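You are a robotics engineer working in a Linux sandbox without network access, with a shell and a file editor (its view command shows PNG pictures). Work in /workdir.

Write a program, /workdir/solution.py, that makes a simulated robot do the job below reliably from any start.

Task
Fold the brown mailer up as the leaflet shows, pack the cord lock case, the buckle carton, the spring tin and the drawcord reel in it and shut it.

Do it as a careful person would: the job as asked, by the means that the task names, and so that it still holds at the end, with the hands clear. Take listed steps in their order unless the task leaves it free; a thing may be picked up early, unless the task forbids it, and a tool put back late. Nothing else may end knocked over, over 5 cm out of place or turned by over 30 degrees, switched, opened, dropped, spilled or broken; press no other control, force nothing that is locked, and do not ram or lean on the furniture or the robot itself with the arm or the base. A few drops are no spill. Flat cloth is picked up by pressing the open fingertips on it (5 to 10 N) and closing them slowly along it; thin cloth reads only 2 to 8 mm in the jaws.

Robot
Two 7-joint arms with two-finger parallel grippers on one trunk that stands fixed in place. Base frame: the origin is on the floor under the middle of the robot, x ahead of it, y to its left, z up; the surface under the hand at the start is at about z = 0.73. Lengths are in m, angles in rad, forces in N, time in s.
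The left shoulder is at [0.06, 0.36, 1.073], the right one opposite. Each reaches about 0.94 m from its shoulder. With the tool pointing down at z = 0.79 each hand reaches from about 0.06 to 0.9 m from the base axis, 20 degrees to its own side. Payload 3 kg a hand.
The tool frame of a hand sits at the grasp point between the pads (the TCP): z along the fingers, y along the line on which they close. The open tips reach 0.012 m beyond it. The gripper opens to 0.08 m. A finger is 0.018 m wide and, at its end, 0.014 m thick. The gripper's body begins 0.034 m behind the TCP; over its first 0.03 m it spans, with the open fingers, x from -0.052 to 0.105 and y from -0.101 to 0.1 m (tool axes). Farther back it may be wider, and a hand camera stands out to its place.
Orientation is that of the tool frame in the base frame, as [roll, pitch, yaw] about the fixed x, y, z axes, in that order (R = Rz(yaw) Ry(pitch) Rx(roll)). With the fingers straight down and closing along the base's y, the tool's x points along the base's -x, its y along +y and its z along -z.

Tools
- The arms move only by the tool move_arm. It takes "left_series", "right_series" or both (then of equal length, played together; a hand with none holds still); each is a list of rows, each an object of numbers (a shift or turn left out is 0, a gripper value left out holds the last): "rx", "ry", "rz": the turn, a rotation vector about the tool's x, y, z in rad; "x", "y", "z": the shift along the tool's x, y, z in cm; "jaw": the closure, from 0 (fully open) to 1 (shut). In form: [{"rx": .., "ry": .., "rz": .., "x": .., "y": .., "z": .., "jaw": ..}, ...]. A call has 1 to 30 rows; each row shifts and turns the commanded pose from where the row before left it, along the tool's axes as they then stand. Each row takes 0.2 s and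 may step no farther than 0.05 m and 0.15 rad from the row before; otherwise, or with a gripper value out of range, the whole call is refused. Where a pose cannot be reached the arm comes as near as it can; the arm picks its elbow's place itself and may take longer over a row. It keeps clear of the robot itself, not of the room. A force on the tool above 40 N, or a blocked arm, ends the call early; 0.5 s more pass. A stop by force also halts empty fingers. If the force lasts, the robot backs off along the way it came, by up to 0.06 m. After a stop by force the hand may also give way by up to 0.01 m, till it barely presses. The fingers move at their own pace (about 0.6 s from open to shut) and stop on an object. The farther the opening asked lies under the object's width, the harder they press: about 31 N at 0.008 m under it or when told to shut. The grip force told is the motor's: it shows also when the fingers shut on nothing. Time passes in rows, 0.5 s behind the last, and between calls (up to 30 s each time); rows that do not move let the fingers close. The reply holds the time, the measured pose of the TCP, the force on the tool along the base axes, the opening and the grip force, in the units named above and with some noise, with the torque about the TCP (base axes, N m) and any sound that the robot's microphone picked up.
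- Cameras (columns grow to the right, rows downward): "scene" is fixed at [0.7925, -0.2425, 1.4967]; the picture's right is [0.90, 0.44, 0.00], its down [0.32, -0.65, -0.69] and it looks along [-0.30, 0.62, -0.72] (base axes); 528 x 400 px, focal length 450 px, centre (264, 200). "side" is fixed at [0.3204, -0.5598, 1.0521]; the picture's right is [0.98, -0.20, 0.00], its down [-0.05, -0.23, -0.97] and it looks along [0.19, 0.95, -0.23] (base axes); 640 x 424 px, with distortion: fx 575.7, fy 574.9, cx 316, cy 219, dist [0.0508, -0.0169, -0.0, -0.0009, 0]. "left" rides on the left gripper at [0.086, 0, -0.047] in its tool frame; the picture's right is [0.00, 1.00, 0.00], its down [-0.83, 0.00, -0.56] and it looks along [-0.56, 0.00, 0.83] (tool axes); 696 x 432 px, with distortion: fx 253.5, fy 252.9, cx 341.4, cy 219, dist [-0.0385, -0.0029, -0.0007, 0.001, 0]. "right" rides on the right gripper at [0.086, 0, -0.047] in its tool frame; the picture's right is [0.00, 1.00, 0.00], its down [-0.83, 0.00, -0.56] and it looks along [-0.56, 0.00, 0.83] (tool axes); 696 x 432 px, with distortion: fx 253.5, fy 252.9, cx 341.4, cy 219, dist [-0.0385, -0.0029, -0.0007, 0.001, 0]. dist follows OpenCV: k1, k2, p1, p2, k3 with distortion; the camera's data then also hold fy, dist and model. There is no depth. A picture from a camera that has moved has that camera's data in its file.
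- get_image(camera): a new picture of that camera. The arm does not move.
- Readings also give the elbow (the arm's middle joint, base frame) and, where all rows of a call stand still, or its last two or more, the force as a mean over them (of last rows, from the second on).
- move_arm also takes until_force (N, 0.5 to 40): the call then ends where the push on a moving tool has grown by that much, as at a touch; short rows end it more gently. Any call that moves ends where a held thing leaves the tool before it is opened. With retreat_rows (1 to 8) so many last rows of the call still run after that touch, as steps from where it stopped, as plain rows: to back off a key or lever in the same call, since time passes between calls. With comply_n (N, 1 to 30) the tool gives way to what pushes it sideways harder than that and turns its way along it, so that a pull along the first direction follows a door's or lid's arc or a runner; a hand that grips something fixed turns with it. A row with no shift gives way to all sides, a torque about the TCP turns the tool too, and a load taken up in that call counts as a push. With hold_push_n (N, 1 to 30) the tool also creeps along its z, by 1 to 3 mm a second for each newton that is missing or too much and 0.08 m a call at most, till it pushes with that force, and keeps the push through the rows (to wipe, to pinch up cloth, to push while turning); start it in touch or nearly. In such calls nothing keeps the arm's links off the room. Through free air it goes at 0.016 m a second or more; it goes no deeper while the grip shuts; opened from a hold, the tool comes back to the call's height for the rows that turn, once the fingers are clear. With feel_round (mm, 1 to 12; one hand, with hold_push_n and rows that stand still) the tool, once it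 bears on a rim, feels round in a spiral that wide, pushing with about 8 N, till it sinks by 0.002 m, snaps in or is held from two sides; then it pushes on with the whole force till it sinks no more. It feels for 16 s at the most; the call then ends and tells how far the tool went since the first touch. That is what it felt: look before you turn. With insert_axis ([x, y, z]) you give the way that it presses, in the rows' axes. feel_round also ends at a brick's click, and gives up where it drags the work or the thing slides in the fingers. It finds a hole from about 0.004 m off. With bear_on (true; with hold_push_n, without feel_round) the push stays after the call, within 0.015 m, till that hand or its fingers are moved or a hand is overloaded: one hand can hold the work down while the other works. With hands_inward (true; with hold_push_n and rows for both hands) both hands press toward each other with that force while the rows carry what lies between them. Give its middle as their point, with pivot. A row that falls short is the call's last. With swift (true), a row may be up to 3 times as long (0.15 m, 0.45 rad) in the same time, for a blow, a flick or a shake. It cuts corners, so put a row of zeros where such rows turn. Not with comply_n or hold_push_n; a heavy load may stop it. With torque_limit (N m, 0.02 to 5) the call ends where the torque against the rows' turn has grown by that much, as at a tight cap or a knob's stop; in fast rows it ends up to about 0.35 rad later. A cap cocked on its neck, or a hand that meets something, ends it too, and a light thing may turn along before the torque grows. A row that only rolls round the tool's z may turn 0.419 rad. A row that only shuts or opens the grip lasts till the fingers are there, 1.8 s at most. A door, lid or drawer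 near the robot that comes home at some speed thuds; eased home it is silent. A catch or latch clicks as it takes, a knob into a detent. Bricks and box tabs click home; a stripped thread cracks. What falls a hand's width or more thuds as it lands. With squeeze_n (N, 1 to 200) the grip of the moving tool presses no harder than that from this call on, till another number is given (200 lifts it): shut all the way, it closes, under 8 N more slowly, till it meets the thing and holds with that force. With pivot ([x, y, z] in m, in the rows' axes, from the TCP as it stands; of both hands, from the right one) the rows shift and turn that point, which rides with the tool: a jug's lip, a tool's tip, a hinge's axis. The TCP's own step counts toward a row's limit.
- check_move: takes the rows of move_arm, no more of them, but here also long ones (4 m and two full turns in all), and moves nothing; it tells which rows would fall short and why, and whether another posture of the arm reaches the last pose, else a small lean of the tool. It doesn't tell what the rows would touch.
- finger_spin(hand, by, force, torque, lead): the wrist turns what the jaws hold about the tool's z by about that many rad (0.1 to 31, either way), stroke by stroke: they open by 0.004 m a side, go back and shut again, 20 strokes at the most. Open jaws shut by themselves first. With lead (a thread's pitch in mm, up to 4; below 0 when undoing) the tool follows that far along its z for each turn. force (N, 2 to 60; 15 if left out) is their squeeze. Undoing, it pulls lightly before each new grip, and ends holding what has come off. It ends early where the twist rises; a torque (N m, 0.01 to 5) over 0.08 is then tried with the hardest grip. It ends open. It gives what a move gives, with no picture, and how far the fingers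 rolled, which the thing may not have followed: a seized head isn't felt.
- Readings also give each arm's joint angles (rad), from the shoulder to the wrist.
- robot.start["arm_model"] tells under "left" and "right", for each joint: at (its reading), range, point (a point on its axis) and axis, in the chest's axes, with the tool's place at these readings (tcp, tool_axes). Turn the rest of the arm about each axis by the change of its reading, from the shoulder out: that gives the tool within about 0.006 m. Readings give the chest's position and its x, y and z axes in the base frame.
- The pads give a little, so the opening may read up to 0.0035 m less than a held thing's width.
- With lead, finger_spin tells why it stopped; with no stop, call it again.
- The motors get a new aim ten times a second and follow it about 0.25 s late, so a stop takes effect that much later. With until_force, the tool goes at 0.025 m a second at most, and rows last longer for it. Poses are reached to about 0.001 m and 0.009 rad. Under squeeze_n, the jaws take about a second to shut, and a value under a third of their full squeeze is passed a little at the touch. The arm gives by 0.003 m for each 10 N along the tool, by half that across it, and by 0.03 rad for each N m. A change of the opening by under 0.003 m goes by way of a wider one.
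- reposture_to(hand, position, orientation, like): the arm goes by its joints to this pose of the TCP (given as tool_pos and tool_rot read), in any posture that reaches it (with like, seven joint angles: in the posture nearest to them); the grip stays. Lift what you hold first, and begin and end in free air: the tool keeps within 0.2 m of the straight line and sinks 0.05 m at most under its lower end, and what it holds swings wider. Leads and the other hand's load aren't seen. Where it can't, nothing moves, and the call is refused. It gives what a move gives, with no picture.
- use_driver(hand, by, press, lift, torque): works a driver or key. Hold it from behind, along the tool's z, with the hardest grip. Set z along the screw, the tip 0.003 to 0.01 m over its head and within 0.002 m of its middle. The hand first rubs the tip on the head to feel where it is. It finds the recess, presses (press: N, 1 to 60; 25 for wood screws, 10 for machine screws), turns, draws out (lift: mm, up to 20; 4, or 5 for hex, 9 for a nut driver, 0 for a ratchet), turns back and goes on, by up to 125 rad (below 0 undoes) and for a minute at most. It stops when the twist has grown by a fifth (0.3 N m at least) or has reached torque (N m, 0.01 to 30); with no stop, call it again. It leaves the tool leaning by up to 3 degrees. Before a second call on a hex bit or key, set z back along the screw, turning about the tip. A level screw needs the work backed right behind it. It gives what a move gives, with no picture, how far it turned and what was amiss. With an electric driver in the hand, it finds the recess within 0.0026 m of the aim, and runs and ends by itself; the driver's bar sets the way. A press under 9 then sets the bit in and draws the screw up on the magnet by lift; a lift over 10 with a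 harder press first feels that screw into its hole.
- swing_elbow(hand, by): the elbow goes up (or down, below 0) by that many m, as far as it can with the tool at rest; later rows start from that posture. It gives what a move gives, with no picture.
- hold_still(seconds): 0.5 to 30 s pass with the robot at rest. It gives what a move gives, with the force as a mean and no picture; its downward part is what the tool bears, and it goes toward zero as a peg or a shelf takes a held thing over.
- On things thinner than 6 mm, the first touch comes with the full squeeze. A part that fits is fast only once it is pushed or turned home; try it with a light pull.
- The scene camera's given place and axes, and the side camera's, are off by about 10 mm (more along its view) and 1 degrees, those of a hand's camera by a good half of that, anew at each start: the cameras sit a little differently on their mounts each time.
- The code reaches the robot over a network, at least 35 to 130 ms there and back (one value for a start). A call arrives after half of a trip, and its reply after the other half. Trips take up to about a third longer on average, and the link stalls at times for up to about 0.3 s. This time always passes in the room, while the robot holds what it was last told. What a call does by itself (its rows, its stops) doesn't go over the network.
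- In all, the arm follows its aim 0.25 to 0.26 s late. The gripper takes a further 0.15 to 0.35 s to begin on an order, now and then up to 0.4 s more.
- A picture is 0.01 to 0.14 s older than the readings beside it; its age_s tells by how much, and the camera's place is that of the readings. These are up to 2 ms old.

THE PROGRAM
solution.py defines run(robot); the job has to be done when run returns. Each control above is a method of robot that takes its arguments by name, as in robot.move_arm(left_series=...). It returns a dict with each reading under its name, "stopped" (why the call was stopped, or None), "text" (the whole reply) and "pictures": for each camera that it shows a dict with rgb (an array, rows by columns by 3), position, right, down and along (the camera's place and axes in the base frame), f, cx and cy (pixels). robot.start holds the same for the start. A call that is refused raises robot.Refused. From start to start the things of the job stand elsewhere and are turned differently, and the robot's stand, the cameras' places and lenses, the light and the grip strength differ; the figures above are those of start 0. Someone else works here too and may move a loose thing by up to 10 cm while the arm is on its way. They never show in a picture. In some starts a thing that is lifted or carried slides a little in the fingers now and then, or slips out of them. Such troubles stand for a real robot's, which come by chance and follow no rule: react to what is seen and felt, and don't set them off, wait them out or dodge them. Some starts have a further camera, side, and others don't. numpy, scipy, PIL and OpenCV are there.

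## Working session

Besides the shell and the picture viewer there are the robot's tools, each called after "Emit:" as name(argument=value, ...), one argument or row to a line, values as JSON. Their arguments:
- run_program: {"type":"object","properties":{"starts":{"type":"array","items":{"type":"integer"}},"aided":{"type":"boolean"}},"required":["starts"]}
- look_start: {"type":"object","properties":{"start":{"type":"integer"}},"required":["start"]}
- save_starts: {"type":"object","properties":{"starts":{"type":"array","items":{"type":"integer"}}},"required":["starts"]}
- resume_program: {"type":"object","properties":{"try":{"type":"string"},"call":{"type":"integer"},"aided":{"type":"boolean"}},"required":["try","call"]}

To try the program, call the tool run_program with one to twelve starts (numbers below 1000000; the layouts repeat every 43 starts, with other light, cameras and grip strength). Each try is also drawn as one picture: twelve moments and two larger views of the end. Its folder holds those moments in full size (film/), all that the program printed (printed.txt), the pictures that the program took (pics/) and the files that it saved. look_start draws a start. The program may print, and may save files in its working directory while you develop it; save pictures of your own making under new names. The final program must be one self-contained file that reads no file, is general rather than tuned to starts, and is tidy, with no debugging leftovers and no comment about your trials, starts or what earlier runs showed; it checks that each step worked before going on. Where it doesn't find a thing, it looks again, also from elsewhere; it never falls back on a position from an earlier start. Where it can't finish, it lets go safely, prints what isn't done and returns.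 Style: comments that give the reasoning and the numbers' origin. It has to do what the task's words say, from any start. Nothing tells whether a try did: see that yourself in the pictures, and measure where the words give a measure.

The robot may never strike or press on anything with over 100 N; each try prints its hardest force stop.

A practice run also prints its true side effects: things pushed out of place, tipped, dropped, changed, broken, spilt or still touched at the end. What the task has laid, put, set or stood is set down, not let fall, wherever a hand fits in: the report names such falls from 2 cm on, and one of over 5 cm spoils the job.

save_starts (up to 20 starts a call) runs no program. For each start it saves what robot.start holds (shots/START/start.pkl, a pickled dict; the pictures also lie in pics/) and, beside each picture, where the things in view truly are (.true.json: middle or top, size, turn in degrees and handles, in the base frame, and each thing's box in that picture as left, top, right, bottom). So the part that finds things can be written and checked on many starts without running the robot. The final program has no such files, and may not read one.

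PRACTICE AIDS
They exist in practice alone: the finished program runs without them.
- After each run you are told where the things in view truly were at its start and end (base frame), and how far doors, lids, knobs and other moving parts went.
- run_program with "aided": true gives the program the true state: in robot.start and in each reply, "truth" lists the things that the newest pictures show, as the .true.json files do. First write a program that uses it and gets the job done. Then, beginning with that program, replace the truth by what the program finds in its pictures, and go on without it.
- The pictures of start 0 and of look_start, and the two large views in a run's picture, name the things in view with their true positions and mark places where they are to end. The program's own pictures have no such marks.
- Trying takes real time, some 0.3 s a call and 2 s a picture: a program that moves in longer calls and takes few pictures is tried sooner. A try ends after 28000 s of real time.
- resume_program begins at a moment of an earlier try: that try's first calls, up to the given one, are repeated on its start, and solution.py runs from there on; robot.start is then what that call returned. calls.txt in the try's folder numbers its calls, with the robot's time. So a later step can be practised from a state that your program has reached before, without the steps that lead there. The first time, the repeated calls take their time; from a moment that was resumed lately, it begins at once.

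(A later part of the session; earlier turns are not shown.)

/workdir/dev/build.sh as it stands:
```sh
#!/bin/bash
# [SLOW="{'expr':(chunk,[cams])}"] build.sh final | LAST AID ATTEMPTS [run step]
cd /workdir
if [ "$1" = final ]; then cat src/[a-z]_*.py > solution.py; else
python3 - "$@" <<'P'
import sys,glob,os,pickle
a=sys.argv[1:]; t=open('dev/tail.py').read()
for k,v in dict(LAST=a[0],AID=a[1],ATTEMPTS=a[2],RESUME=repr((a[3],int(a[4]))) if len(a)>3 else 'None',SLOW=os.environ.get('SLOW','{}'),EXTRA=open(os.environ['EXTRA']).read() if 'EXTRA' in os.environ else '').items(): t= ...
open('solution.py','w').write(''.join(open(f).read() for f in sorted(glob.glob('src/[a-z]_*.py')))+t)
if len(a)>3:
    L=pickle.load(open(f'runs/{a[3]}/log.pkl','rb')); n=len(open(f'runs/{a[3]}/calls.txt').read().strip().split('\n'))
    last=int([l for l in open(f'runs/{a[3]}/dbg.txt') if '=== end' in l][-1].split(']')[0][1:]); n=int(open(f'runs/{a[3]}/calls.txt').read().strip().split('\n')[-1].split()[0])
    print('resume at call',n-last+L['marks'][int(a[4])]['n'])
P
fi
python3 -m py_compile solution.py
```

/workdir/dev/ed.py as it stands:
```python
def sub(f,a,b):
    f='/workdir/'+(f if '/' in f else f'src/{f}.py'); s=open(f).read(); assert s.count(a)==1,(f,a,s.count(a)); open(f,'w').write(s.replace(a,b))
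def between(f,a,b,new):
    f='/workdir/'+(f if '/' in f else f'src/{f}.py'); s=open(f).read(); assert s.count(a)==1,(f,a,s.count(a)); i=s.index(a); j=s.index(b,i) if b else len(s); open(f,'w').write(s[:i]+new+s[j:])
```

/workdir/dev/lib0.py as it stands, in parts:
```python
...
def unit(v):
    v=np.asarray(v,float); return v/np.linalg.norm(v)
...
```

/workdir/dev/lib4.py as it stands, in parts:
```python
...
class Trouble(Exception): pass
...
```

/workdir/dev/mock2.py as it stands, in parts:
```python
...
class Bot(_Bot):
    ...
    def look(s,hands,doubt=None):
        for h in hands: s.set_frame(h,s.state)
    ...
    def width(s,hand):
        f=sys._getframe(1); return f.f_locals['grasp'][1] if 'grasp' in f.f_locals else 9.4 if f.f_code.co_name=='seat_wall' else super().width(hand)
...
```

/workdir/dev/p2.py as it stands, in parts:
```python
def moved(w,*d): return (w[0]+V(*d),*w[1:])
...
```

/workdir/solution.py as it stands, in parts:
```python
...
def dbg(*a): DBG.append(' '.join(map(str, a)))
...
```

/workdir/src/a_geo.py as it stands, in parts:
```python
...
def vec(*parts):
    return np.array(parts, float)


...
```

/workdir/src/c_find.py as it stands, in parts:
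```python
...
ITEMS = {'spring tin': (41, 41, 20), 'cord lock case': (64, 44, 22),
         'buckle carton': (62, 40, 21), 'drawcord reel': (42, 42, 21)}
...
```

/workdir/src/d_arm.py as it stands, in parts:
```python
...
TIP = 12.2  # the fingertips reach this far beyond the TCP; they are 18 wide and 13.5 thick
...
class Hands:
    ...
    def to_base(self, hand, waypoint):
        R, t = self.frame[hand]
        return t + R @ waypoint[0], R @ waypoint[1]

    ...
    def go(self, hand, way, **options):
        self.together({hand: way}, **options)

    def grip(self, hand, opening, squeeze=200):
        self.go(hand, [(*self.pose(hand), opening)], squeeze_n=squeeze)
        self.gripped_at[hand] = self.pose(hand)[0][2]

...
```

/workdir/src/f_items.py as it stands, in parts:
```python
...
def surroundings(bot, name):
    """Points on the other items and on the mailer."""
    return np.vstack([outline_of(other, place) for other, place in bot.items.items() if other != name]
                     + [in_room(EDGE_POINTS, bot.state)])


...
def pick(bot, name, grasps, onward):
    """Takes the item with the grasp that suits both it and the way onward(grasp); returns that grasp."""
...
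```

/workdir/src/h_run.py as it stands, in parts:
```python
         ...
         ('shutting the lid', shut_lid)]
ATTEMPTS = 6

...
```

```bash
cd /workdir && for n in 20 21 22 23; do echo "--- $n"; grep -v "^\[[0-9]*\]    \|LOOK" runs/091_start$n/dbg.txt | sed -n '/=== 9/,$p' | grep -v "fallen_in None\|===" | sed "s/packing the [a-z ]*: //; s/'centre': //" | cut -c1-110; grep -v "^\[" runs/091_start$n/dbg.txt | grep -v "^packing"; done
```

```text
--- 20
[267] SPOT spring tin (623,401) err(2.5,-2.6) 0 score 0.84
[0] ITEM spring tin {[0.514, 0.085, 0.743], 'tilt': 0}
[281] SPOT cord lock case (379,436) err(-0.1,0.8) 1 score 0.79
[0] ITEM cord lock case {[0.513, 0.153, 0.744], 'tilt': 0}
[297] SPOT buckle carton (586,532) err(-0.6,-0.0) -0 score 0.26
[0] ITEM buckle carton {[0.464, 0.09, 0.743], 'tilt': 0}
[311] SPOT drawcord reel (509,450) err(2.4,-0.1) 0 score 0.87
[0] ITEM drawcord reel {[0.46, 0.163, 0.743], 'tilt': 0}
--- 21
[258] SPOT spring tin (555,426) err(-0.1,-4.3) 0 score 0.84
[0] ITEM spring tin {[0.512, 0.032, 0.743], 'tilt': 0}
[272] SPOT cord lock case (687,493) err(-0.9,1.1) 0 score 0.74
[0] ITEM cord lock case {[0.618, 0.436, 0.741], 'tilt': 0}
the cord lock case is not in the jaws
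[287] SPOT cord lock case (617,435) err(-0.6,-1.2) 0 score 0.60
[290] SPOT cord lock case (616,434) err(-1.5,-2.2) -0 score 0.71
[0] ITEM cord lock case {[0.516, 0.1, 0.744], 'tilt': 0}
[305] SPOT buckle carton (586,513) err(-1.9,-0.9) 1 score 0.29
[0] ITEM buckle carton {[0.464, 0.04, 0.743], 'tilt': 0}
[320] SPOT drawcord reel (386,465) err(2.0,-1.8) 0 score 0.87
[0] ITEM drawcord reel {[0.462, 0.112, 0.743], 'tilt': 0}
raising the front wall: stopped in row 5 (left hand): the force on the tool passed its limit at 40 N (the readings are from after the stop); the commanded pose is now the measured one
--- 22
[246] SPOT spring tin (465,353) err(3.0,1.3) 0 score 0.84
[0] ITEM spring tin {[0.513, -0.011, 0.743], 'tilt': 0}
[260] SPOT cord lock case (632,321) err(0.6,-1.0) -0 score 0.65
[262] STOP stopped in row 5 (left hand): the force on the tool changed by as much as was asked; the commanded 
[0] ITEM cord lock case {[0.592, 0.355, 0.741], 'tilt': 0}
stopped in row 5 (left hand): the force on the tool changed by as much as was asked; the commanded pose now li
[271] SPOT cord lock case (591,354) err(-0.7,-0.1) 0 score 0.65
[275] SPOT cord lock case (592,353) err(-0.4,-0.5) 0 score 0.68
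[0] ITEM cord lock case {[0.514, 0.057, 0.744], 'tilt': 0}
[290] SPOT buckle carton (760,283) err(0.1,0.7) -1 score 0.32
[0] ITEM buckle carton {[0.465, -0.005, 0.743], 'tilt': 0}
[304] SPOT drawcord reel (636,396) err(0.6,-1.3) 0 score 0.86
[0] ITEM drawcord reel {[0.462, 0.07, 0.743], 'tilt': 0}
--- 23
[252] SPOT spring tin (618,316) err(1.8,2.1) 0 score 0.85
[0] ITEM spring tin {[0.564, 0.036, 0.743], 'tilt': 0}
[266] SPOT cord lock case (788,445) err(0.1,-0.6) 1 score 0.74
[0] ITEM cord lock case {[0.563, 0.101, 0.744], 'tilt': 0}
[280] SPOT buckle carton (537,466) err(-0.4,-0.7) 0 score 0.26
[0] ITEM buckle carton {[0.514, 0.039, 0.743], 'tilt': 0}
[294] SPOT drawcord reel (694,423) err(2.1,-2.0) 0 score 0.87
[0] ITEM drawcord reel {[0.512, 0.111, 0.743], 'tilt': 0}
```

```bash
cd /workdir && cp dev/x_inj3.py dev/x_inj3b.py && echo "INJ.update(PLAN[int(RESUME[0].split('start')[1])])" >> dev/x_inj3b.py && EXTRA=dev/x_inj3b.py dev/build.sh 12 0 6 091_start20 9
```

```text
resume at call 264
```

Emit:
resume_program(
  try="091_start20",
  call=264,
  aided=true,
)

```text
start 20: the program ran to its end; ended at 783 s after 135 calls; force stops 0; side effects: none; picture: runs/092_start20/film.png
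truly, at the start (base frame, m): brown mailer middle [0.464, 0.171, 0.731], turned -118.0 degrees; cord lock case middle [0.429, 0.438, 0.741], turned -10.0 degrees; brown mailer inside top [0.467, 0.169, 0.733], turned -118.0 degrees; buckle carton middle [0.587, 0.532, 0.74], turned 15.0 degrees; spring tin middle [0.337, 0.357, 0.74], turned 50.0 degrees; drawcord reel middle [0.507, 0.45, 0.74], turned 107.0 degrees; brown mailer right back ear middle [0.483, 0.031, 0.731], turned to 0.0 degrees (shut 90.0, open 0.0); brown mailer right outer wall middle [0.406, 0.063, 0.731], turned to -0.0 degrees (shut 90.0, open 0.0); brown mailer right lid wing middle [0.563, 0.0, 0.731], turned to 0.0 degrees (shut 90.0, open 0.0); brown mailer right wall top middle [0.391, 0.034, 0.731], turned to 0.0 degrees (shut 90.0, open 0.0); brown mailer back wall middle [0.538, 0.131, 0.731], turned to -0.0 degrees (shut 90.0, open 0.0); brown mailer right inner wall middle [0.375, 0.006, 0.731], turned to 0.0 degrees (shut 90.0, open 0.0); brown mailer lid middle [0.611, 0.091, 0.731], turned to -0.0 degrees (shut 90.0, open 0.0); brown mailer right front ear middle [0.336, 0.109, 0.731], turned to -0.0 degrees (shut 90.0, open 0.0); liner ring middle [0.425, -0.165, 0.75], turned -90.0 degrees; brown mailer front wall middle [0.39, 0.211, 0.731], turned to 0.0 degrees (shut 90.0, open 0.0)
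truly, at the end (base frame, m): brown mailer middle [0.487, 0.131, 0.731], turned -90.0 degrees; cord lock case middle [0.379, 0.435, 0.741], turned 0.0 degrees; brown mailer inside top [0.491, 0.131, 0.733], turned -90.0 degrees; buckle carton middle [0.587, 0.534, 0.74], turned 15.0 degrees; spring tin middle [0.784, 0.422, 0.75], turned -162.0 degrees; drawcord reel middle [0.507, 0.45, 0.74], turned 107.0 degrees; brown mailer left lid wing middle [0.549, 0.235, 0.844], turned to -1.1 degrees (shut 90.0, open 0.0); brown mailer tuck flap middle [0.549, 0.131, 0.922], turned to 0.4 degrees (shut 90.0, open 0.0); mailer leaflet middle [0.851, 0.135, 0.863], turned -92.0 degrees; rotor nut middle [0.345, -0.265, 0.741], turned -90.0 degrees; brown mailer lid middle [0.549, 0.131, 0.843], turned to 5.0 degrees (shut 90.0, open 0.0); brown mailer left back ear middle [0.521, 0.221, 0.761], turned to 89.4 degrees (shut 90.0, open 0.0); brown mailer left wall top middle [0.487, 0.222, 0.79], turned to 87.0 degrees (shut 90.0, open 0.0); rotor middle [0.445, -0.3, 0.743], turned -78.0 degrees; brown mailer left outer wall middle [0.487, 0.225, 0.761], turned to 89.5 degrees (shut 90.0, open 0.0); brown mailer left inner wall middle [0.487, 0.218, 0.761], turned to 92.3 degrees (shut 90.0, open 0.0)
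truly, parts that move: brown mailer right back ear turns from 90 (shut) to 0 (open) degrees: 0 at the start, 0 to 144.6 on the way, 89.4 at the end; brown mailer right outer wall turns from 90 (shut) to 0 (open) degrees: -0 at the start, -0 to 92.8 on the way, 89.5 at the end; brown mailer right lid wing turns from 90 (shut) to 0 (open) degrees: 0 at the start, -0.8 to 0.8 on the way, -0 at the end; brown mailer right wall top turns from 90 (shut) to 0 (open) degrees: 0 at the start, -0.5 to 96.6 on the way, 82.5 at the end; brown mailer back wall turns from 90 (shut) to 0 (open) degrees: -0 at the start, -0 to 84.4 on the way, 84.4 at the end; brown mailer right inner wall turns from 90 (shut) to 0 (open) degrees: 0 at the start, 0 to 108.1 on the way, 96.8 at the end; brown mailer lid turns from 90 (shut) to 0 (open) degrees: -0 at the start, -0 to 13.2 on the way, 5 at the end; brown mailer right front ear turns from 90 (shut) to 0 (open) degrees: -0 at the start, -0 to 95.9 on the way, 89.5 at the end
[135] === end t=783 real 114 rbe=89? rO=90? rP=82? B=84? rI=
```

```bash
cd /workdir && cat > dev/it.sh <<'P'
#!/bin/bash
grep -v "LOOK\|fallen_in None\|===\|swing [lr]" /workdir/runs/$1/dbg.txt | grep "^\[[0-9]*\] [A-Zf]\|^[a-zN]\|${2:-XXXX}" | sed "s/packing the [a-z ]*: //; s/'centre': //; s/ | .*//" | cut -c1-110
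P
chmod +x dev/it.sh; dev/it.sh 092_start20 tip_if | head -50
```

```text
[3] SPOT spring tin (622,403) err(2.4,-1.3) 0 score 0.84
[0] STOOD {[0.621, 0.409, 0.75], 'tilt': 85}
[0] ITEM spring tin {[0.621, 0.409, 0.75], 'tilt': 85}
INJECTED on edge
[28] SPOT spring tin (631,408) err(10.2,-1.4) 0 score 0.58
[32] SPOT spring tin (620,400) err(-0.9,-9.1) 0 score 0.80
[35]     tip_if_on_edge:1230 l [-268  133   43] e [0.5 2.1 5.1] F [ 0.7 -1.  10. ] w 24.4
[36]     tip_if_on_edge:1232 l [-268  133   43] e [0.8 2.8 6.8] F [-0.3 -0.4  0.2] w 79.6
[37]     tip_if_on_edge:1242 l [-268  133   68] e [-0.5 -1.1  0.4] F [0.3 0.3 0.8] w 0.0
[0] ITEM spring tin {[0.644, 0.41, 0.75], 'tilt': 85}
the spring tin stood on edge
[49] SPOT spring tin (655,408) err(11.1,-2.4) 0 score 0.59
[53] SPOT spring tin (643,401) err(-1.1,-9.5) 0 score 0.78
[56]     tip_if_on_edge:1230 l [-269  155   43] e [0.3 2.3 4.9] F [-0.4 -0.3  9.7] w 23.4
[57]     tip_if_on_edge:1232 l [-269  155   43] e [-0.   2.9  6.5] F [-0.3  0.4 -0.4] w 80.1
[58]     tip_if_on_edge:1242 l [-269  155   68] e [ 0.  -0.6 -0.2] F [-0.4 -0.1 -0.6] w 0.0
[0] ITEM spring tin {[0.677, 0.413, 0.75], 'tilt': 85}
the spring tin stood on edge
[70] SPOT spring tin (691,411) err(13.7,-2.4) 0 score 0.62
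[74] SPOT spring tin (676,404) err(-0.9,-9.2) 0 score 0.76
[78] SPOT spring tin (678,404) err(0.6,-9.3) 0 score 0.75
[81]     tip_if_on_edge:1230 l [-272  190   43] e [-0.1 -0.1  4.7] F [-0.3  0.1  8.8] w 24.9
[82]     tip_if_on_edge:1232 l [-272  190   43] e [ 0.2 -0.1  6.2] F [ 0.   0.2 -0.1] w 80.0
[83]     tip_if_on_edge:1242 l [-272  190   68] e [ 0.  -0.1 -0.6] F [0.1 0.2 0.5] w 0.1
[0] ITEM spring tin {[0.718, 0.417, 0.75], 'tilt': 85}
the spring tin stood on edge
[95] SPOT spring tin (733,414) err(15.1,-3.4) 0 score 0.63
[99] SPOT spring tin (717,407) err(-0.9,-9.8) 0 score 0.74
[103] SPOT spring tin (718,407) err(0.2,-10.0) 0 score 0.75
[106]     tip_if_on_edge:1230 l [-275  231   43] e [-0.7  0.6  4. ] F [-1.  -0.8  9.7] w 26.9
[107]     tip_if_on_edge:1232 l [-275  231   43] e [-0.2  1.   6.1] F [-0.5 -0.1  0. ] w 80.0
[108]     tip_if_on_edge:1242 l [-275  231   68] e [0.4 0.4 0.1] F [ 0.4 -0.9 -0.1] w 0.0
[0] ITEM spring tin {[0.75, 0.42, 0.75], 'tilt': 85}
the spring tin stood on edge
[120] SPOT spring tin (766,416) err(15.8,-3.8) 0 score 0.63
[124] SPOT spring tin (748,410) err(-1.6,-10.2) 0 score 0.74
[128] SPOT spring tin (750,410) err(-0.2,-9.8) 0 score 0.73
[131]     tip_if_on_edge:1230 l [-279  262   43] e [-0.5  1.1  4.4] F [-0.2 -1.   5.4] w 26.5
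[132]     tip_if_on_edge:1232 l [-279  262   43] e [-0.6  2.3  6.4] F [0.1 0.1 0.1] w 79.7
[133]     tip_if_on_edge:1242 l [-279  262   68] e [-0.2  0.3  0.5] F [0.  0.3 0.3] w 0.0
[0] ITEM spring tin {[0.784, 0.422, 0.75], 'tilt': 85}
the spring tin stood on edge
Not done: packing the spring tin
```

```bash
cd /workdir/dev && python3 - <<'P'
from ed import *
between('f_items','def tip_if_on_edge','def pick(bot','''def tip_over(bot, name, low):
    """Lays an item flat that stands on edge. The jaws square it up, and their opening tells which way its faces look."""
    # Standing 10 mm higher than was thought, it seemed that much farther from the camera.
    R = low[1]
    over = -unit(R[:, 0] * vec(1, 1, 0))
    p = low[0] - 10 * over
    bot.go('left', [(p + 20 * Z, R), (p, R)], step=8, again=0, until_force=15)
    bot.grip('left', 0, squeeze=10)
    # It is pushed away from the camera, which has seen its print, or else to the side with more room.
    if bot.width('left') < ITEMS[name][2] + 8:
        over = max((R[:, 1], -R[:, 1]), key=lambda way: np.linalg.norm(
            surroundings(bot, name) - bot.to_base('left', (p + 35 * way, R))[0], axis=1).min())
    bot.grip('left', 80)
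    # Pushed by 25 mm at a height of 33, it leans by 40 degrees; it falls from 29 on.
    behind = p - 42 * over
    bot.go('left', [(p + 45 * Z, R)] + [(behind + 45 * Z, R, 0)] * 4
           + [(behind + 22 * Z, R), (p + 4 * over + 22 * Z, R), (p + 45 * Z, R)], step=7, again=0)


''')
between('f_items',"    if name in bot.lifted:","    bot.go('left', [low], step=8",'''    if name in bot.lifted:
        # It has slipped out, and may have come down on edge; then the jaws meet it 10 mm above where its top should be.
        bot.go('left', [moved(low, z=20)], step=8, again=0, until_force=15)
        bot.grip('left', 0, squeeze=10)
        on_edge = bot.width('left') > 10
        bot.grip('left', opening)
        if on_edge:
            tip_over(bot, name, low)
            del bot.items[name]
            raise Trouble(f'the {name} stood on edge')
''')
P
cd /workdir; EXTRA=dev/x_inj3b.py dev/build.sh 12 0 6 091_start20 9
```

```text
resume at call 264
```

Emit:
resume_program(
  try="091_start20",
  call=264,
  aided=true,
)

```text
start 20: the program ran to its end; ended at 774 s after 137 calls; force stops 0; side effects: none; picture: runs/093_start20/film.png
truly, at the start (base frame, m): brown mailer middle [0.464, 0.171, 0.731], turned -118.0 degrees; cord lock case middle [0.429, 0.438, 0.741], turned -10.0 degrees; brown mailer inside top [0.467, 0.169, 0.733], turned -118.0 degrees; buckle carton middle [0.587, 0.532, 0.74], turned 15.0 degrees; spring tin middle [0.337, 0.357, 0.74], turned 50.0 degrees; drawcord reel middle [0.507, 0.45, 0.74], turned 107.0 degrees; brown mailer right back ear middle [0.483, 0.031, 0.731], turned to 0.0 degrees (shut 90.0, open 0.0); brown mailer right outer wall middle [0.406, 0.063, 0.731], turned to -0.0 degrees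 (shut 90.0, open 0.0); brown mailer right lid wing middle [0.563, 0.0, 0.731], turned to 0.0 degrees (shut 90.0, open 0.0); brown mailer right wall top middle [0.391, 0.034, 0.731], turned to 0.0 degrees (shut 90.0, open 0.0); brown mailer back wall middle [0.538, 0.131, 0.731], turned to -0.0 degrees (shut 90.0, open 0.0); brown mailer right inner wall middle [0.375, 0.006, 0.731], turned to 0.0 degrees (shut 90.0, open 0.0); brown mailer lid middle [0.611, 0.091, 0.731], turned to -0.0 degrees (shut 90.0, open 0.0); brown mailer right front ear middle [0.336, 0.109, 0.731], turned to -0.0 degrees (shut 90.0, open 0.0); liner ring middle [0.425, -0.165, 0.75], turned -90.0 degrees; brown mailer front wall middle [0.39, 0.211, 0.731], turned to 0.0 degrees (shut 90.0, open 0.0)
truly, at the end (base frame, m): brown mailer middle [0.486, 0.131, 0.731], turned -89.0 degrees; cord lock case middle [0.379, 0.435, 0.741], turned 0.0 degrees; brown mailer inside top [0.49, 0.131, 0.733], turned -89.0 degrees; buckle carton middle [0.587, 0.533, 0.74], turned 15.0 degrees; spring tin middle [0.64, 0.427, 0.74], turned -159.0 degrees; drawcord reel middle [0.507, 0.45, 0.74], turned 107.0 degrees; brown mailer left lid wing middle [0.547, 0.235, 0.844], turned to -1.1 degrees (shut 90.0, open 0.0); brown mailer tuck flap middle [0.549, 0.132, 0.922], turned to 0.4 degrees (shut 90.0, open 0.0); brown mailer left wall top middle [0.485, 0.221, 0.79], turned to 87.0 degrees (shut 90.0, open 0.0); brown mailer left back ear middle [0.519, 0.221, 0.761], turned to 89.4 degrees (shut 90.0, open 0.0); brown mailer lid middle [0.548, 0.131, 0.843], turned to 4.9 degrees (shut 90.0, open 0.0); brown mailer left outer wall middle [0.485, 0.224, 0.761], turned to 89.5 degrees (shut 90.0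, open 0.0); brown mailer left inner wall middle [0.485, 0.217, 0.761], turned to 92.3 degrees (shut 90.0, open 0.0); rotor nut middle [0.345, -0.265, 0.741], turned -90.0 degrees; rotor middle [0.445, -0.3, 0.743], turned -78.0 degrees; separator base middle [0.519, -0.465, 0.808], turned -90.0 degrees
truly, parts that move: brown mailer right back ear turns from 90 (shut) to 0 (open) degrees: 0 at the start, 0 to 89.4 on the way, 89.4 at the end; brown mailer right outer wall turns from 90 (shut) to 0 (open) degrees: -0 at the start, -0 to 89.5 on the way, 89.5 at the end; brown mailer right lid wing turns from 90 (shut) to 0 (open) degrees: 0 at the start, 0 to 0 on the way, -0 at the end; brown mailer right wall top turns from 90 (shut) to 0 (open) degrees: 0 at the start, 0 to 82.5 on the way, 82.5 at the end; brown mailer back wall turns from 90 (shut) to 0 (open) degrees: -0 at the start, -0 to 84.4 on the way, 84.4 at the end; brown mailer right inner wall turns from 90 (shut) to 0 (open) degrees: 0 at the start, 0 to 96.8 on the way, 96.8 at the end; brown mailer lid turns from 90 (shut) to 0 (open) degrees: -0 at the start, -0 to 5.3 on the way, 4.9 at the end; brown mailer right front ear turns from 90 (shut) to 0 (open) degrees: -0 at the start, -0 to -0 on the way, -0 at the end
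[137] === end t=774 real 101 rbe=89? rO=90? rP=82? B=84? rI=
```

```bash
cd /workdir && dev/it.sh 093_start20 tip_over | head -50
```

```text
[3] SPOT spring tin (623,403) err(2.6,-1.3) 0 score 0.85
[0] STOOD {[0.633, 0.409, 0.75], 'tilt': 85}
[0] ITEM spring tin {[0.633, 0.409, 0.75], 'tilt': 85}
INJECTED on edge
[28] SPOT spring tin (644,408) err(11.2,-1.0) 0 score 0.58
[32] SPOT spring tin (635,400) err(2.2,-8.5) 0 score 0.75
[0] ITEM spring tin {[0.579, 0.404, 0.75], 'tilt': 85}
the spring tin is not in the jaws
[50] SPOT spring tin (589,400) err(10.1,-4.2) 0 score 0.68
[54] SPOT spring tin (578,394) err(-0.7,-10.5) 0 score 0.71
[0] ITEM spring tin {[0.624, 0.464, 0.75], 'tilt': 85}
the spring tin is not in the jaws
[72] SPOT spring tin (634,463) err(10.2,-0.6) 0 score 0.85
[76] SPOT spring tin (627,456) err(3.3,-7.6) 0 score 0.74
[81]     tip_over:1233 l [-333  139   23] e [ 0.5 -0.6 -0.7] F [ 0.1 -0.3  0.3] w 56.6
[82]     tip_over:1234 l [-333  139   23] e [ 0.1 -0.6 -0.8] F [-0.2  0.8  0. ] w 40.9
[83]     tip_over:1239 l [-333  139   23] e [ 0.  -0.6 -0.8] F [ 0.9 -0.  -0.3] w 79.9
[85]     tip_over:1242 l [-333  139   68] e [-0.1  0.2 -0.6] F [0.1 0.1 0.4] w 0.0
[0] ITEM spring tin {[0.626, 0.457, 0.751], 'tilt': 88}
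the spring tin stood on edge
[97] SPOT spring tin (637,457) err(12.0,-0.9) 0 score 0.68
[101] SPOT spring tin (629,450) err(3.8,-7.9) 0 score 0.79
[106]     tip_over:1233 l [-327  140   23] e [-0.7  0.  -0.4] F [-0.  -0.4 -0.3] w 57.0
[107]     tip_over:1234 l [-327  140   23] e [-0.6 -0.1 -0.3] F [-0.4 -0.3  0.1] w 40.2
[108]     tip_over:1239 l [-327  140   23] e [-0.7 -0.1 -0.3] F [-0.4 -0.8 -0.9] w 80.1
[110]     tip_over:1242 l [-327  140   68] e [-0.4 -0.2 -0.4] F [-0.1  0.7 -0.1] w 0.0
[0] ITEM spring tin {[0.628, 0.453, 0.75], 'tilt': 85}
the spring tin stood on edge
[122] SPOT spring tin (639,451) err(10.8,-2.1) 0 score 0.70
[126] SPOT spring tin (631,445) err(2.8,-8.1) 0 score 0.78
[131]     tip_over:1233 l [-322  142   23] e [0.1 0.  0.5] F [0.8 0.4 0.2] w 56.6
[132]     tip_over:1234 l [-322  142   23] e [ 0.2 -0.1  0.6] F [0.2 0.2 0.5] w 40.0
[133]     tip_over:1239 l [-322  142   23] e [0.2 0.  0.6] F [0.3 0.1 0.3] w 79.9
[135]     tip_over:1242 l [-322  142   68] e [ 0.1  0.3 -0.5] F [-0.1 -0.7  0.4] w 0.0
[0] ITEM spring tin {[0.64, 0.427, 0.74], 'tilt': 180}
the spring tin stood on edge
Not done: packing the spring tin
```

```bash
cd /workdir/dev && python3 - <<'P'
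from ed import *
between('f_items','def tip_over','def pick(bot','''def lay_flat(bot, name, low):
    """An item that has slipped out may have come down on edge. Then the jaws meet it 4 mm above where its top should
    be and square it up, their opening tells which way its faces look, and the fingers push it over."""
    R, height = low[1], ITEMS[name][2]
    over = -unit(R[:, 0] * vec(1, 1, 0))
    # With its middle 10 mm higher than was thought, it would seem that much farther from the camera.
    p = vec(*low[0][:2], height + 4 + np.abs(R[2]) @ (9, 0, TIP)) - 10 * over
    opening = bot.width('left')
    bot.go('left', [(p + 25 * Z, R), (p, R)], step=8, again=0, until_force=15)
    bot.grip('left', 0, squeeze=7)
    width = bot.width('left')
    bot.grip('left', opening)
    if width < 10:
        bot.go('left', [moved(low, z=20)])
        return
    # It is pushed away from the camera, which has seen its print, or else to the side with more room.
    if width < height + 8:
        over = max((R[:, 1], -R[:, 1]), key=lambda way: np.linalg.norm(
            surroundings(bot, name) - bot.to_base('left', (p + 35 * way, R))[0], axis=1).min())
    del bot.items[name]
    # It falls once it leans by 35 degrees; at this height that takes a push of 25 mm, and it may slide by 10.
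    behind, beyond = p - 40 * over + 7 * Z, p + 17 * over + 7 * Z
    bot.go('left', [(p + 30 * Z, R)] + [(behind + 23 * Z, R, 0)] * 4 + [(behind, R), (beyond, R)], step=7, again=0)
    raise Trouble(f'the {name} stood on edge')


''')
between('f_items',"    if name in bot.lifted:","    bot.go('left', [low], step=8",'''    if name in bot.lifted:
        lay_flat(bot, name, low)
''')
sub('h_run','ATTEMPTS = 6','ATTEMPTS = 8')
P
cd /workdir; EXTRA=dev/x_inj3b.py dev/build.sh 12 0 8 091_start20 9
```

```text
resume at call 264
```

Emit:
resume_program(
  try="091_start20",
  call=264,
  aided=true,
)

```text
start 20: the program ran to its end; ended at 787 s after 142 calls; force stops 0; side effects: none; picture: runs/094_start20/film.png
truly, at the start (base frame, m): brown mailer middle [0.464, 0.171, 0.731], turned -118.0 degrees; cord lock case middle [0.429, 0.438, 0.741], turned -10.0 degrees; brown mailer inside top [0.467, 0.169, 0.733], turned -118.0 degrees; buckle carton middle [0.587, 0.532, 0.74], turned 15.0 degrees; spring tin middle [0.337, 0.357, 0.74], turned 50.0 degrees; drawcord reel middle [0.507, 0.45, 0.74], turned 107.0 degrees; brown mailer right back ear middle [0.483, 0.031, 0.731], turned to 0.0 degrees (shut 90.0, open 0.0); brown mailer right outer wall middle [0.406, 0.063, 0.731], turned to -0.0 degrees (shut 90.0, open 0.0); brown mailer right lid wing middle [0.563, 0.0, 0.731], turned to 0.0 degrees (shut 90.0, open 0.0); brown mailer right wall top middle [0.391, 0.034, 0.731], turned to 0.0 degrees (shut 90.0, open 0.0); brown mailer back wall middle [0.538, 0.131, 0.731], turned to -0.0 degrees (shut 90.0, open 0.0); brown mailer right inner wall middle [0.375, 0.006, 0.731], turned to 0.0 degrees (shut 90.0, open 0.0);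 brown mailer lid middle [0.611, 0.091, 0.731], turned to -0.0 degrees (shut 90.0, open 0.0); brown mailer right front ear middle [0.336, 0.109, 0.731], turned to -0.0 degrees (shut 90.0, open 0.0); liner ring middle [0.425, -0.165, 0.75], turned -90.0 degrees; brown mailer front wall middle [0.39, 0.211, 0.731], turned to 0.0 degrees (shut 90.0, open 0.0)
truly, at the end (base frame, m): brown mailer middle [0.486, 0.131, 0.731], turned -89.0 degrees; cord lock case middle [0.513, 0.153, 0.744], turned 91.0 degrees; brown mailer inside top [0.49, 0.131, 0.733], turned -89.0 degrees; buckle carton middle [0.463, 0.089, 0.743], turned -89.0 degrees; spring tin middle [0.513, 0.087, 0.743], turned 142.0 degrees; drawcord reel middle [0.461, 0.162, 0.743], turned 108.0 degrees; brown mailer tuck flap middle [0.549, 0.131, 0.922], turned to 0.4 degrees (shut 90.0, open 0.0); brown mailer lid middle [0.548, 0.131, 0.843], turned to 4.9 degrees (shut 90.0, open 0.0); brown mailer left lid wing middle [0.547, 0.234, 0.844], turned to -1.2 degrees (shut 90.0, open 0.0); brown mailer right lid wing middle [0.549, 0.028, 0.844], turned to -0.0 degrees (shut 90.0, open 0.0); brown mailer left wall top middle [0.485, 0.221, 0.79], turned to 87.0 degrees (shut 90.0, open 0.0); brown mailer right wall top middle [0.487, 0.04, 0.79], turned to 82.5 degrees (shut 90.0, open 0.0); brown mailer front wall middle [0.43, 0.13, 0.76], turned to 89.2 degrees (shut 90.0, open 0.0); brown mailer left inner wall middle [0.485, 0.217, 0.761], turned to 92.3 degrees (shut 90.0, open 0.0); brown mailer left outer wall middle [0.485, 0.224, 0.761], turned to 89.5 degrees (shut 90.0, open 0.0); brown mailer left back ear middle [0.519, 0.221, 0.761], turned to 89.4 degrees (shut 90.0, open 0.0)
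truly, parts that move: brown mailer right back ear turns from 90 (shut) to 0 (open) degrees: 0 at the start, 0 to 89.4 on the way, 89.4 at the end; brown mailer right outer wall turns from 90 (shut) to 0 (open) degrees: -0 at the start, -0 to 89.5 on the way, 89.5 at the end; brown mailer right lid wing turns from 90 (shut) to 0 (open) degrees: 0 at the start, 0 to 0 on the way, -0 at the end; brown mailer right wall top turns from 90 (shut) to 0 (open) degrees: 0 at the start, 0 to 82.5 on the way, 82.5 at the end; brown mailer back wall turns from 90 (shut) to 0 (open) degrees: -0 at the start, -0 to 84.4 on the way, 84.4 at the end; brown mailer right inner wall turns from 90 (shut) to 0 (open) degrees: 0 at the start, 0 to 96.8 on the way, 96.8 at the end; brown mailer lid turns from 90 (shut) to 0 (open) degrees: -0 at the start, -0 to 5.3 on the way, 4.9 at the end; brown mailer right front ear turns from 90 (shut) to 0 (open) degrees: -0 at the start, -0 to 89.5 on the way, 89.5 at the end
[142] === end t=786 real 105 rbe=89? rO=90? rP=82 B=84? rI=9
```

```bash
cd /workdir && dev/it.sh 094_start20 "lay_flat:$(grep -n 'squeeze=7' solution.py | cut -d: -f1)" | head -50
```

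```text
[3] SPOT spring tin (623,403) err(2.6,-1.5) 0 score 0.84
[0] STOOD {[0.621, 0.409, 0.75], 'tilt': 85}
[0] ITEM spring tin {[0.621, 0.409, 0.75], 'tilt': 85}
INJECTED on edge
[28] SPOT spring tin (632,407) err(11.3,-1.8) 0 score 0.59
[32] SPOT spring tin (624,400) err(2.9,-8.9) 0 score 0.75
[35]     lay_flat:1236 l [-277  135   36] e [ 0.6  0.3 -0.4] F [-0.  -0.1  0. ] w 42.1
[0] ITEM spring tin {[0.646, 0.369, 0.744], 'tilt': 170}
the spring tin stood on edge
[49] SPOT spring tin (647,369) err(1.0,-0.3) 0 score 0.88
[53] SPOT spring tin (648,367) err(1.5,-2.1) 0 score 0.84
[56]     lay_flat:1236 l [-243  158   36] e [ 0.1  0.5 -1. ] F [-0.2 -0.3  0.6] w 0.0
[0] ITEM spring tin {[0.513, 0.087, 0.743], 'tilt': 180}
[71] SPOT cord lock case (379,434) err(0.2,-0.8) 0 score 0.81
[0] ITEM cord lock case {[0.513, 0.153, 0.744], 'tilt': 0}
[86] SPOT buckle carton (586,533) err(-0.5,-0.4) -0 score 0.26
[0] ITEM buckle carton {[0.463, 0.089, 0.743], 'tilt': 0}
[100] SPOT drawcord reel (508,447) err(1.0,-2.7) 0 score 0.87
[0] STOOD {[0.448, 0.438, 0.74], 'tilt': 0}
[0] ITEM drawcord reel {[0.448, 0.438, 0.74], 'tilt': 0}
INJECTED on edge
[125] SPOT drawcord reel (450,438) err(1.6,0.1) 0 score 0.85
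[128] SPOT drawcord reel (451,437) err(2.6,-1.4) 0 score 0.87
[131]     lay_flat:1236 l [-312  -42   37] e [-0.4 -0.1  0.5] F [0.8 0.4 0.2] w 0.0
[0] ITEM drawcord reel {[0.461, 0.162, 0.743], 'tilt': 0}
```

```bash
cd /workdir; cp -r src bak/src_094; cat dev/build.sh; wc -l src/*.py
```

```text
#!/bin/bash
# [SLOW="{'expr':(chunk,[cams])}"] build.sh final | LAST AID ATTEMPTS [run step]
cd /workdir
if [ "$1" = final ]; then cat src/[a-z]_*.py > solution.py; else
python3 - "$@" <<'P'
import sys,glob,os,pickle
a=sys.argv[1:]; t=open('dev/tail.py').read()
for k,v in dict(LAST=a[0],AID=a[1],ATTEMPTS=a[2],RESUME=repr((a[3],int(a[4]))) if len(a)>3 else 'None',SLOW=os.environ.get('SLOW','{}'),EXTRA=open(os.environ['EXTRA']).read() if 'EXTRA' in os.environ else '').items(): t=t.replace(f'__{k}__',v)
open('solution.py','w').write(''.join(open(f).read() for f in sorted(glob.glob('src/[a-z]_*.py')))+t)
if len(a)>3:
    L=pickle.load(open(f'runs/{a[3]}/log.pkl','rb')); n=len(open(f'runs/{a[3]}/calls.txt').read().strip().split('\n'))
    last=int([l for l in open(f'runs/{a[3]}/dbg.txt') if '=== end' in l][-1].split(']')[0][1:]); n=int(open(f'runs/{a[3]}/calls.txt').read().strip().split('\n')[-1].split()[0])
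    print('resume at call',n-last+L['marks'][int(a[4])]['n'])
P
fi
python3 -m py_compile solution.py
   182 src/a_geo.py
   190 src/b_see.py
   161 src/c_find.py
   405 src/d_arm.py
   217 src/e_bot.py
   327 src/f_items.py
   776 src/g_fold.py
    45 src/h_run.py
  2303 total
```

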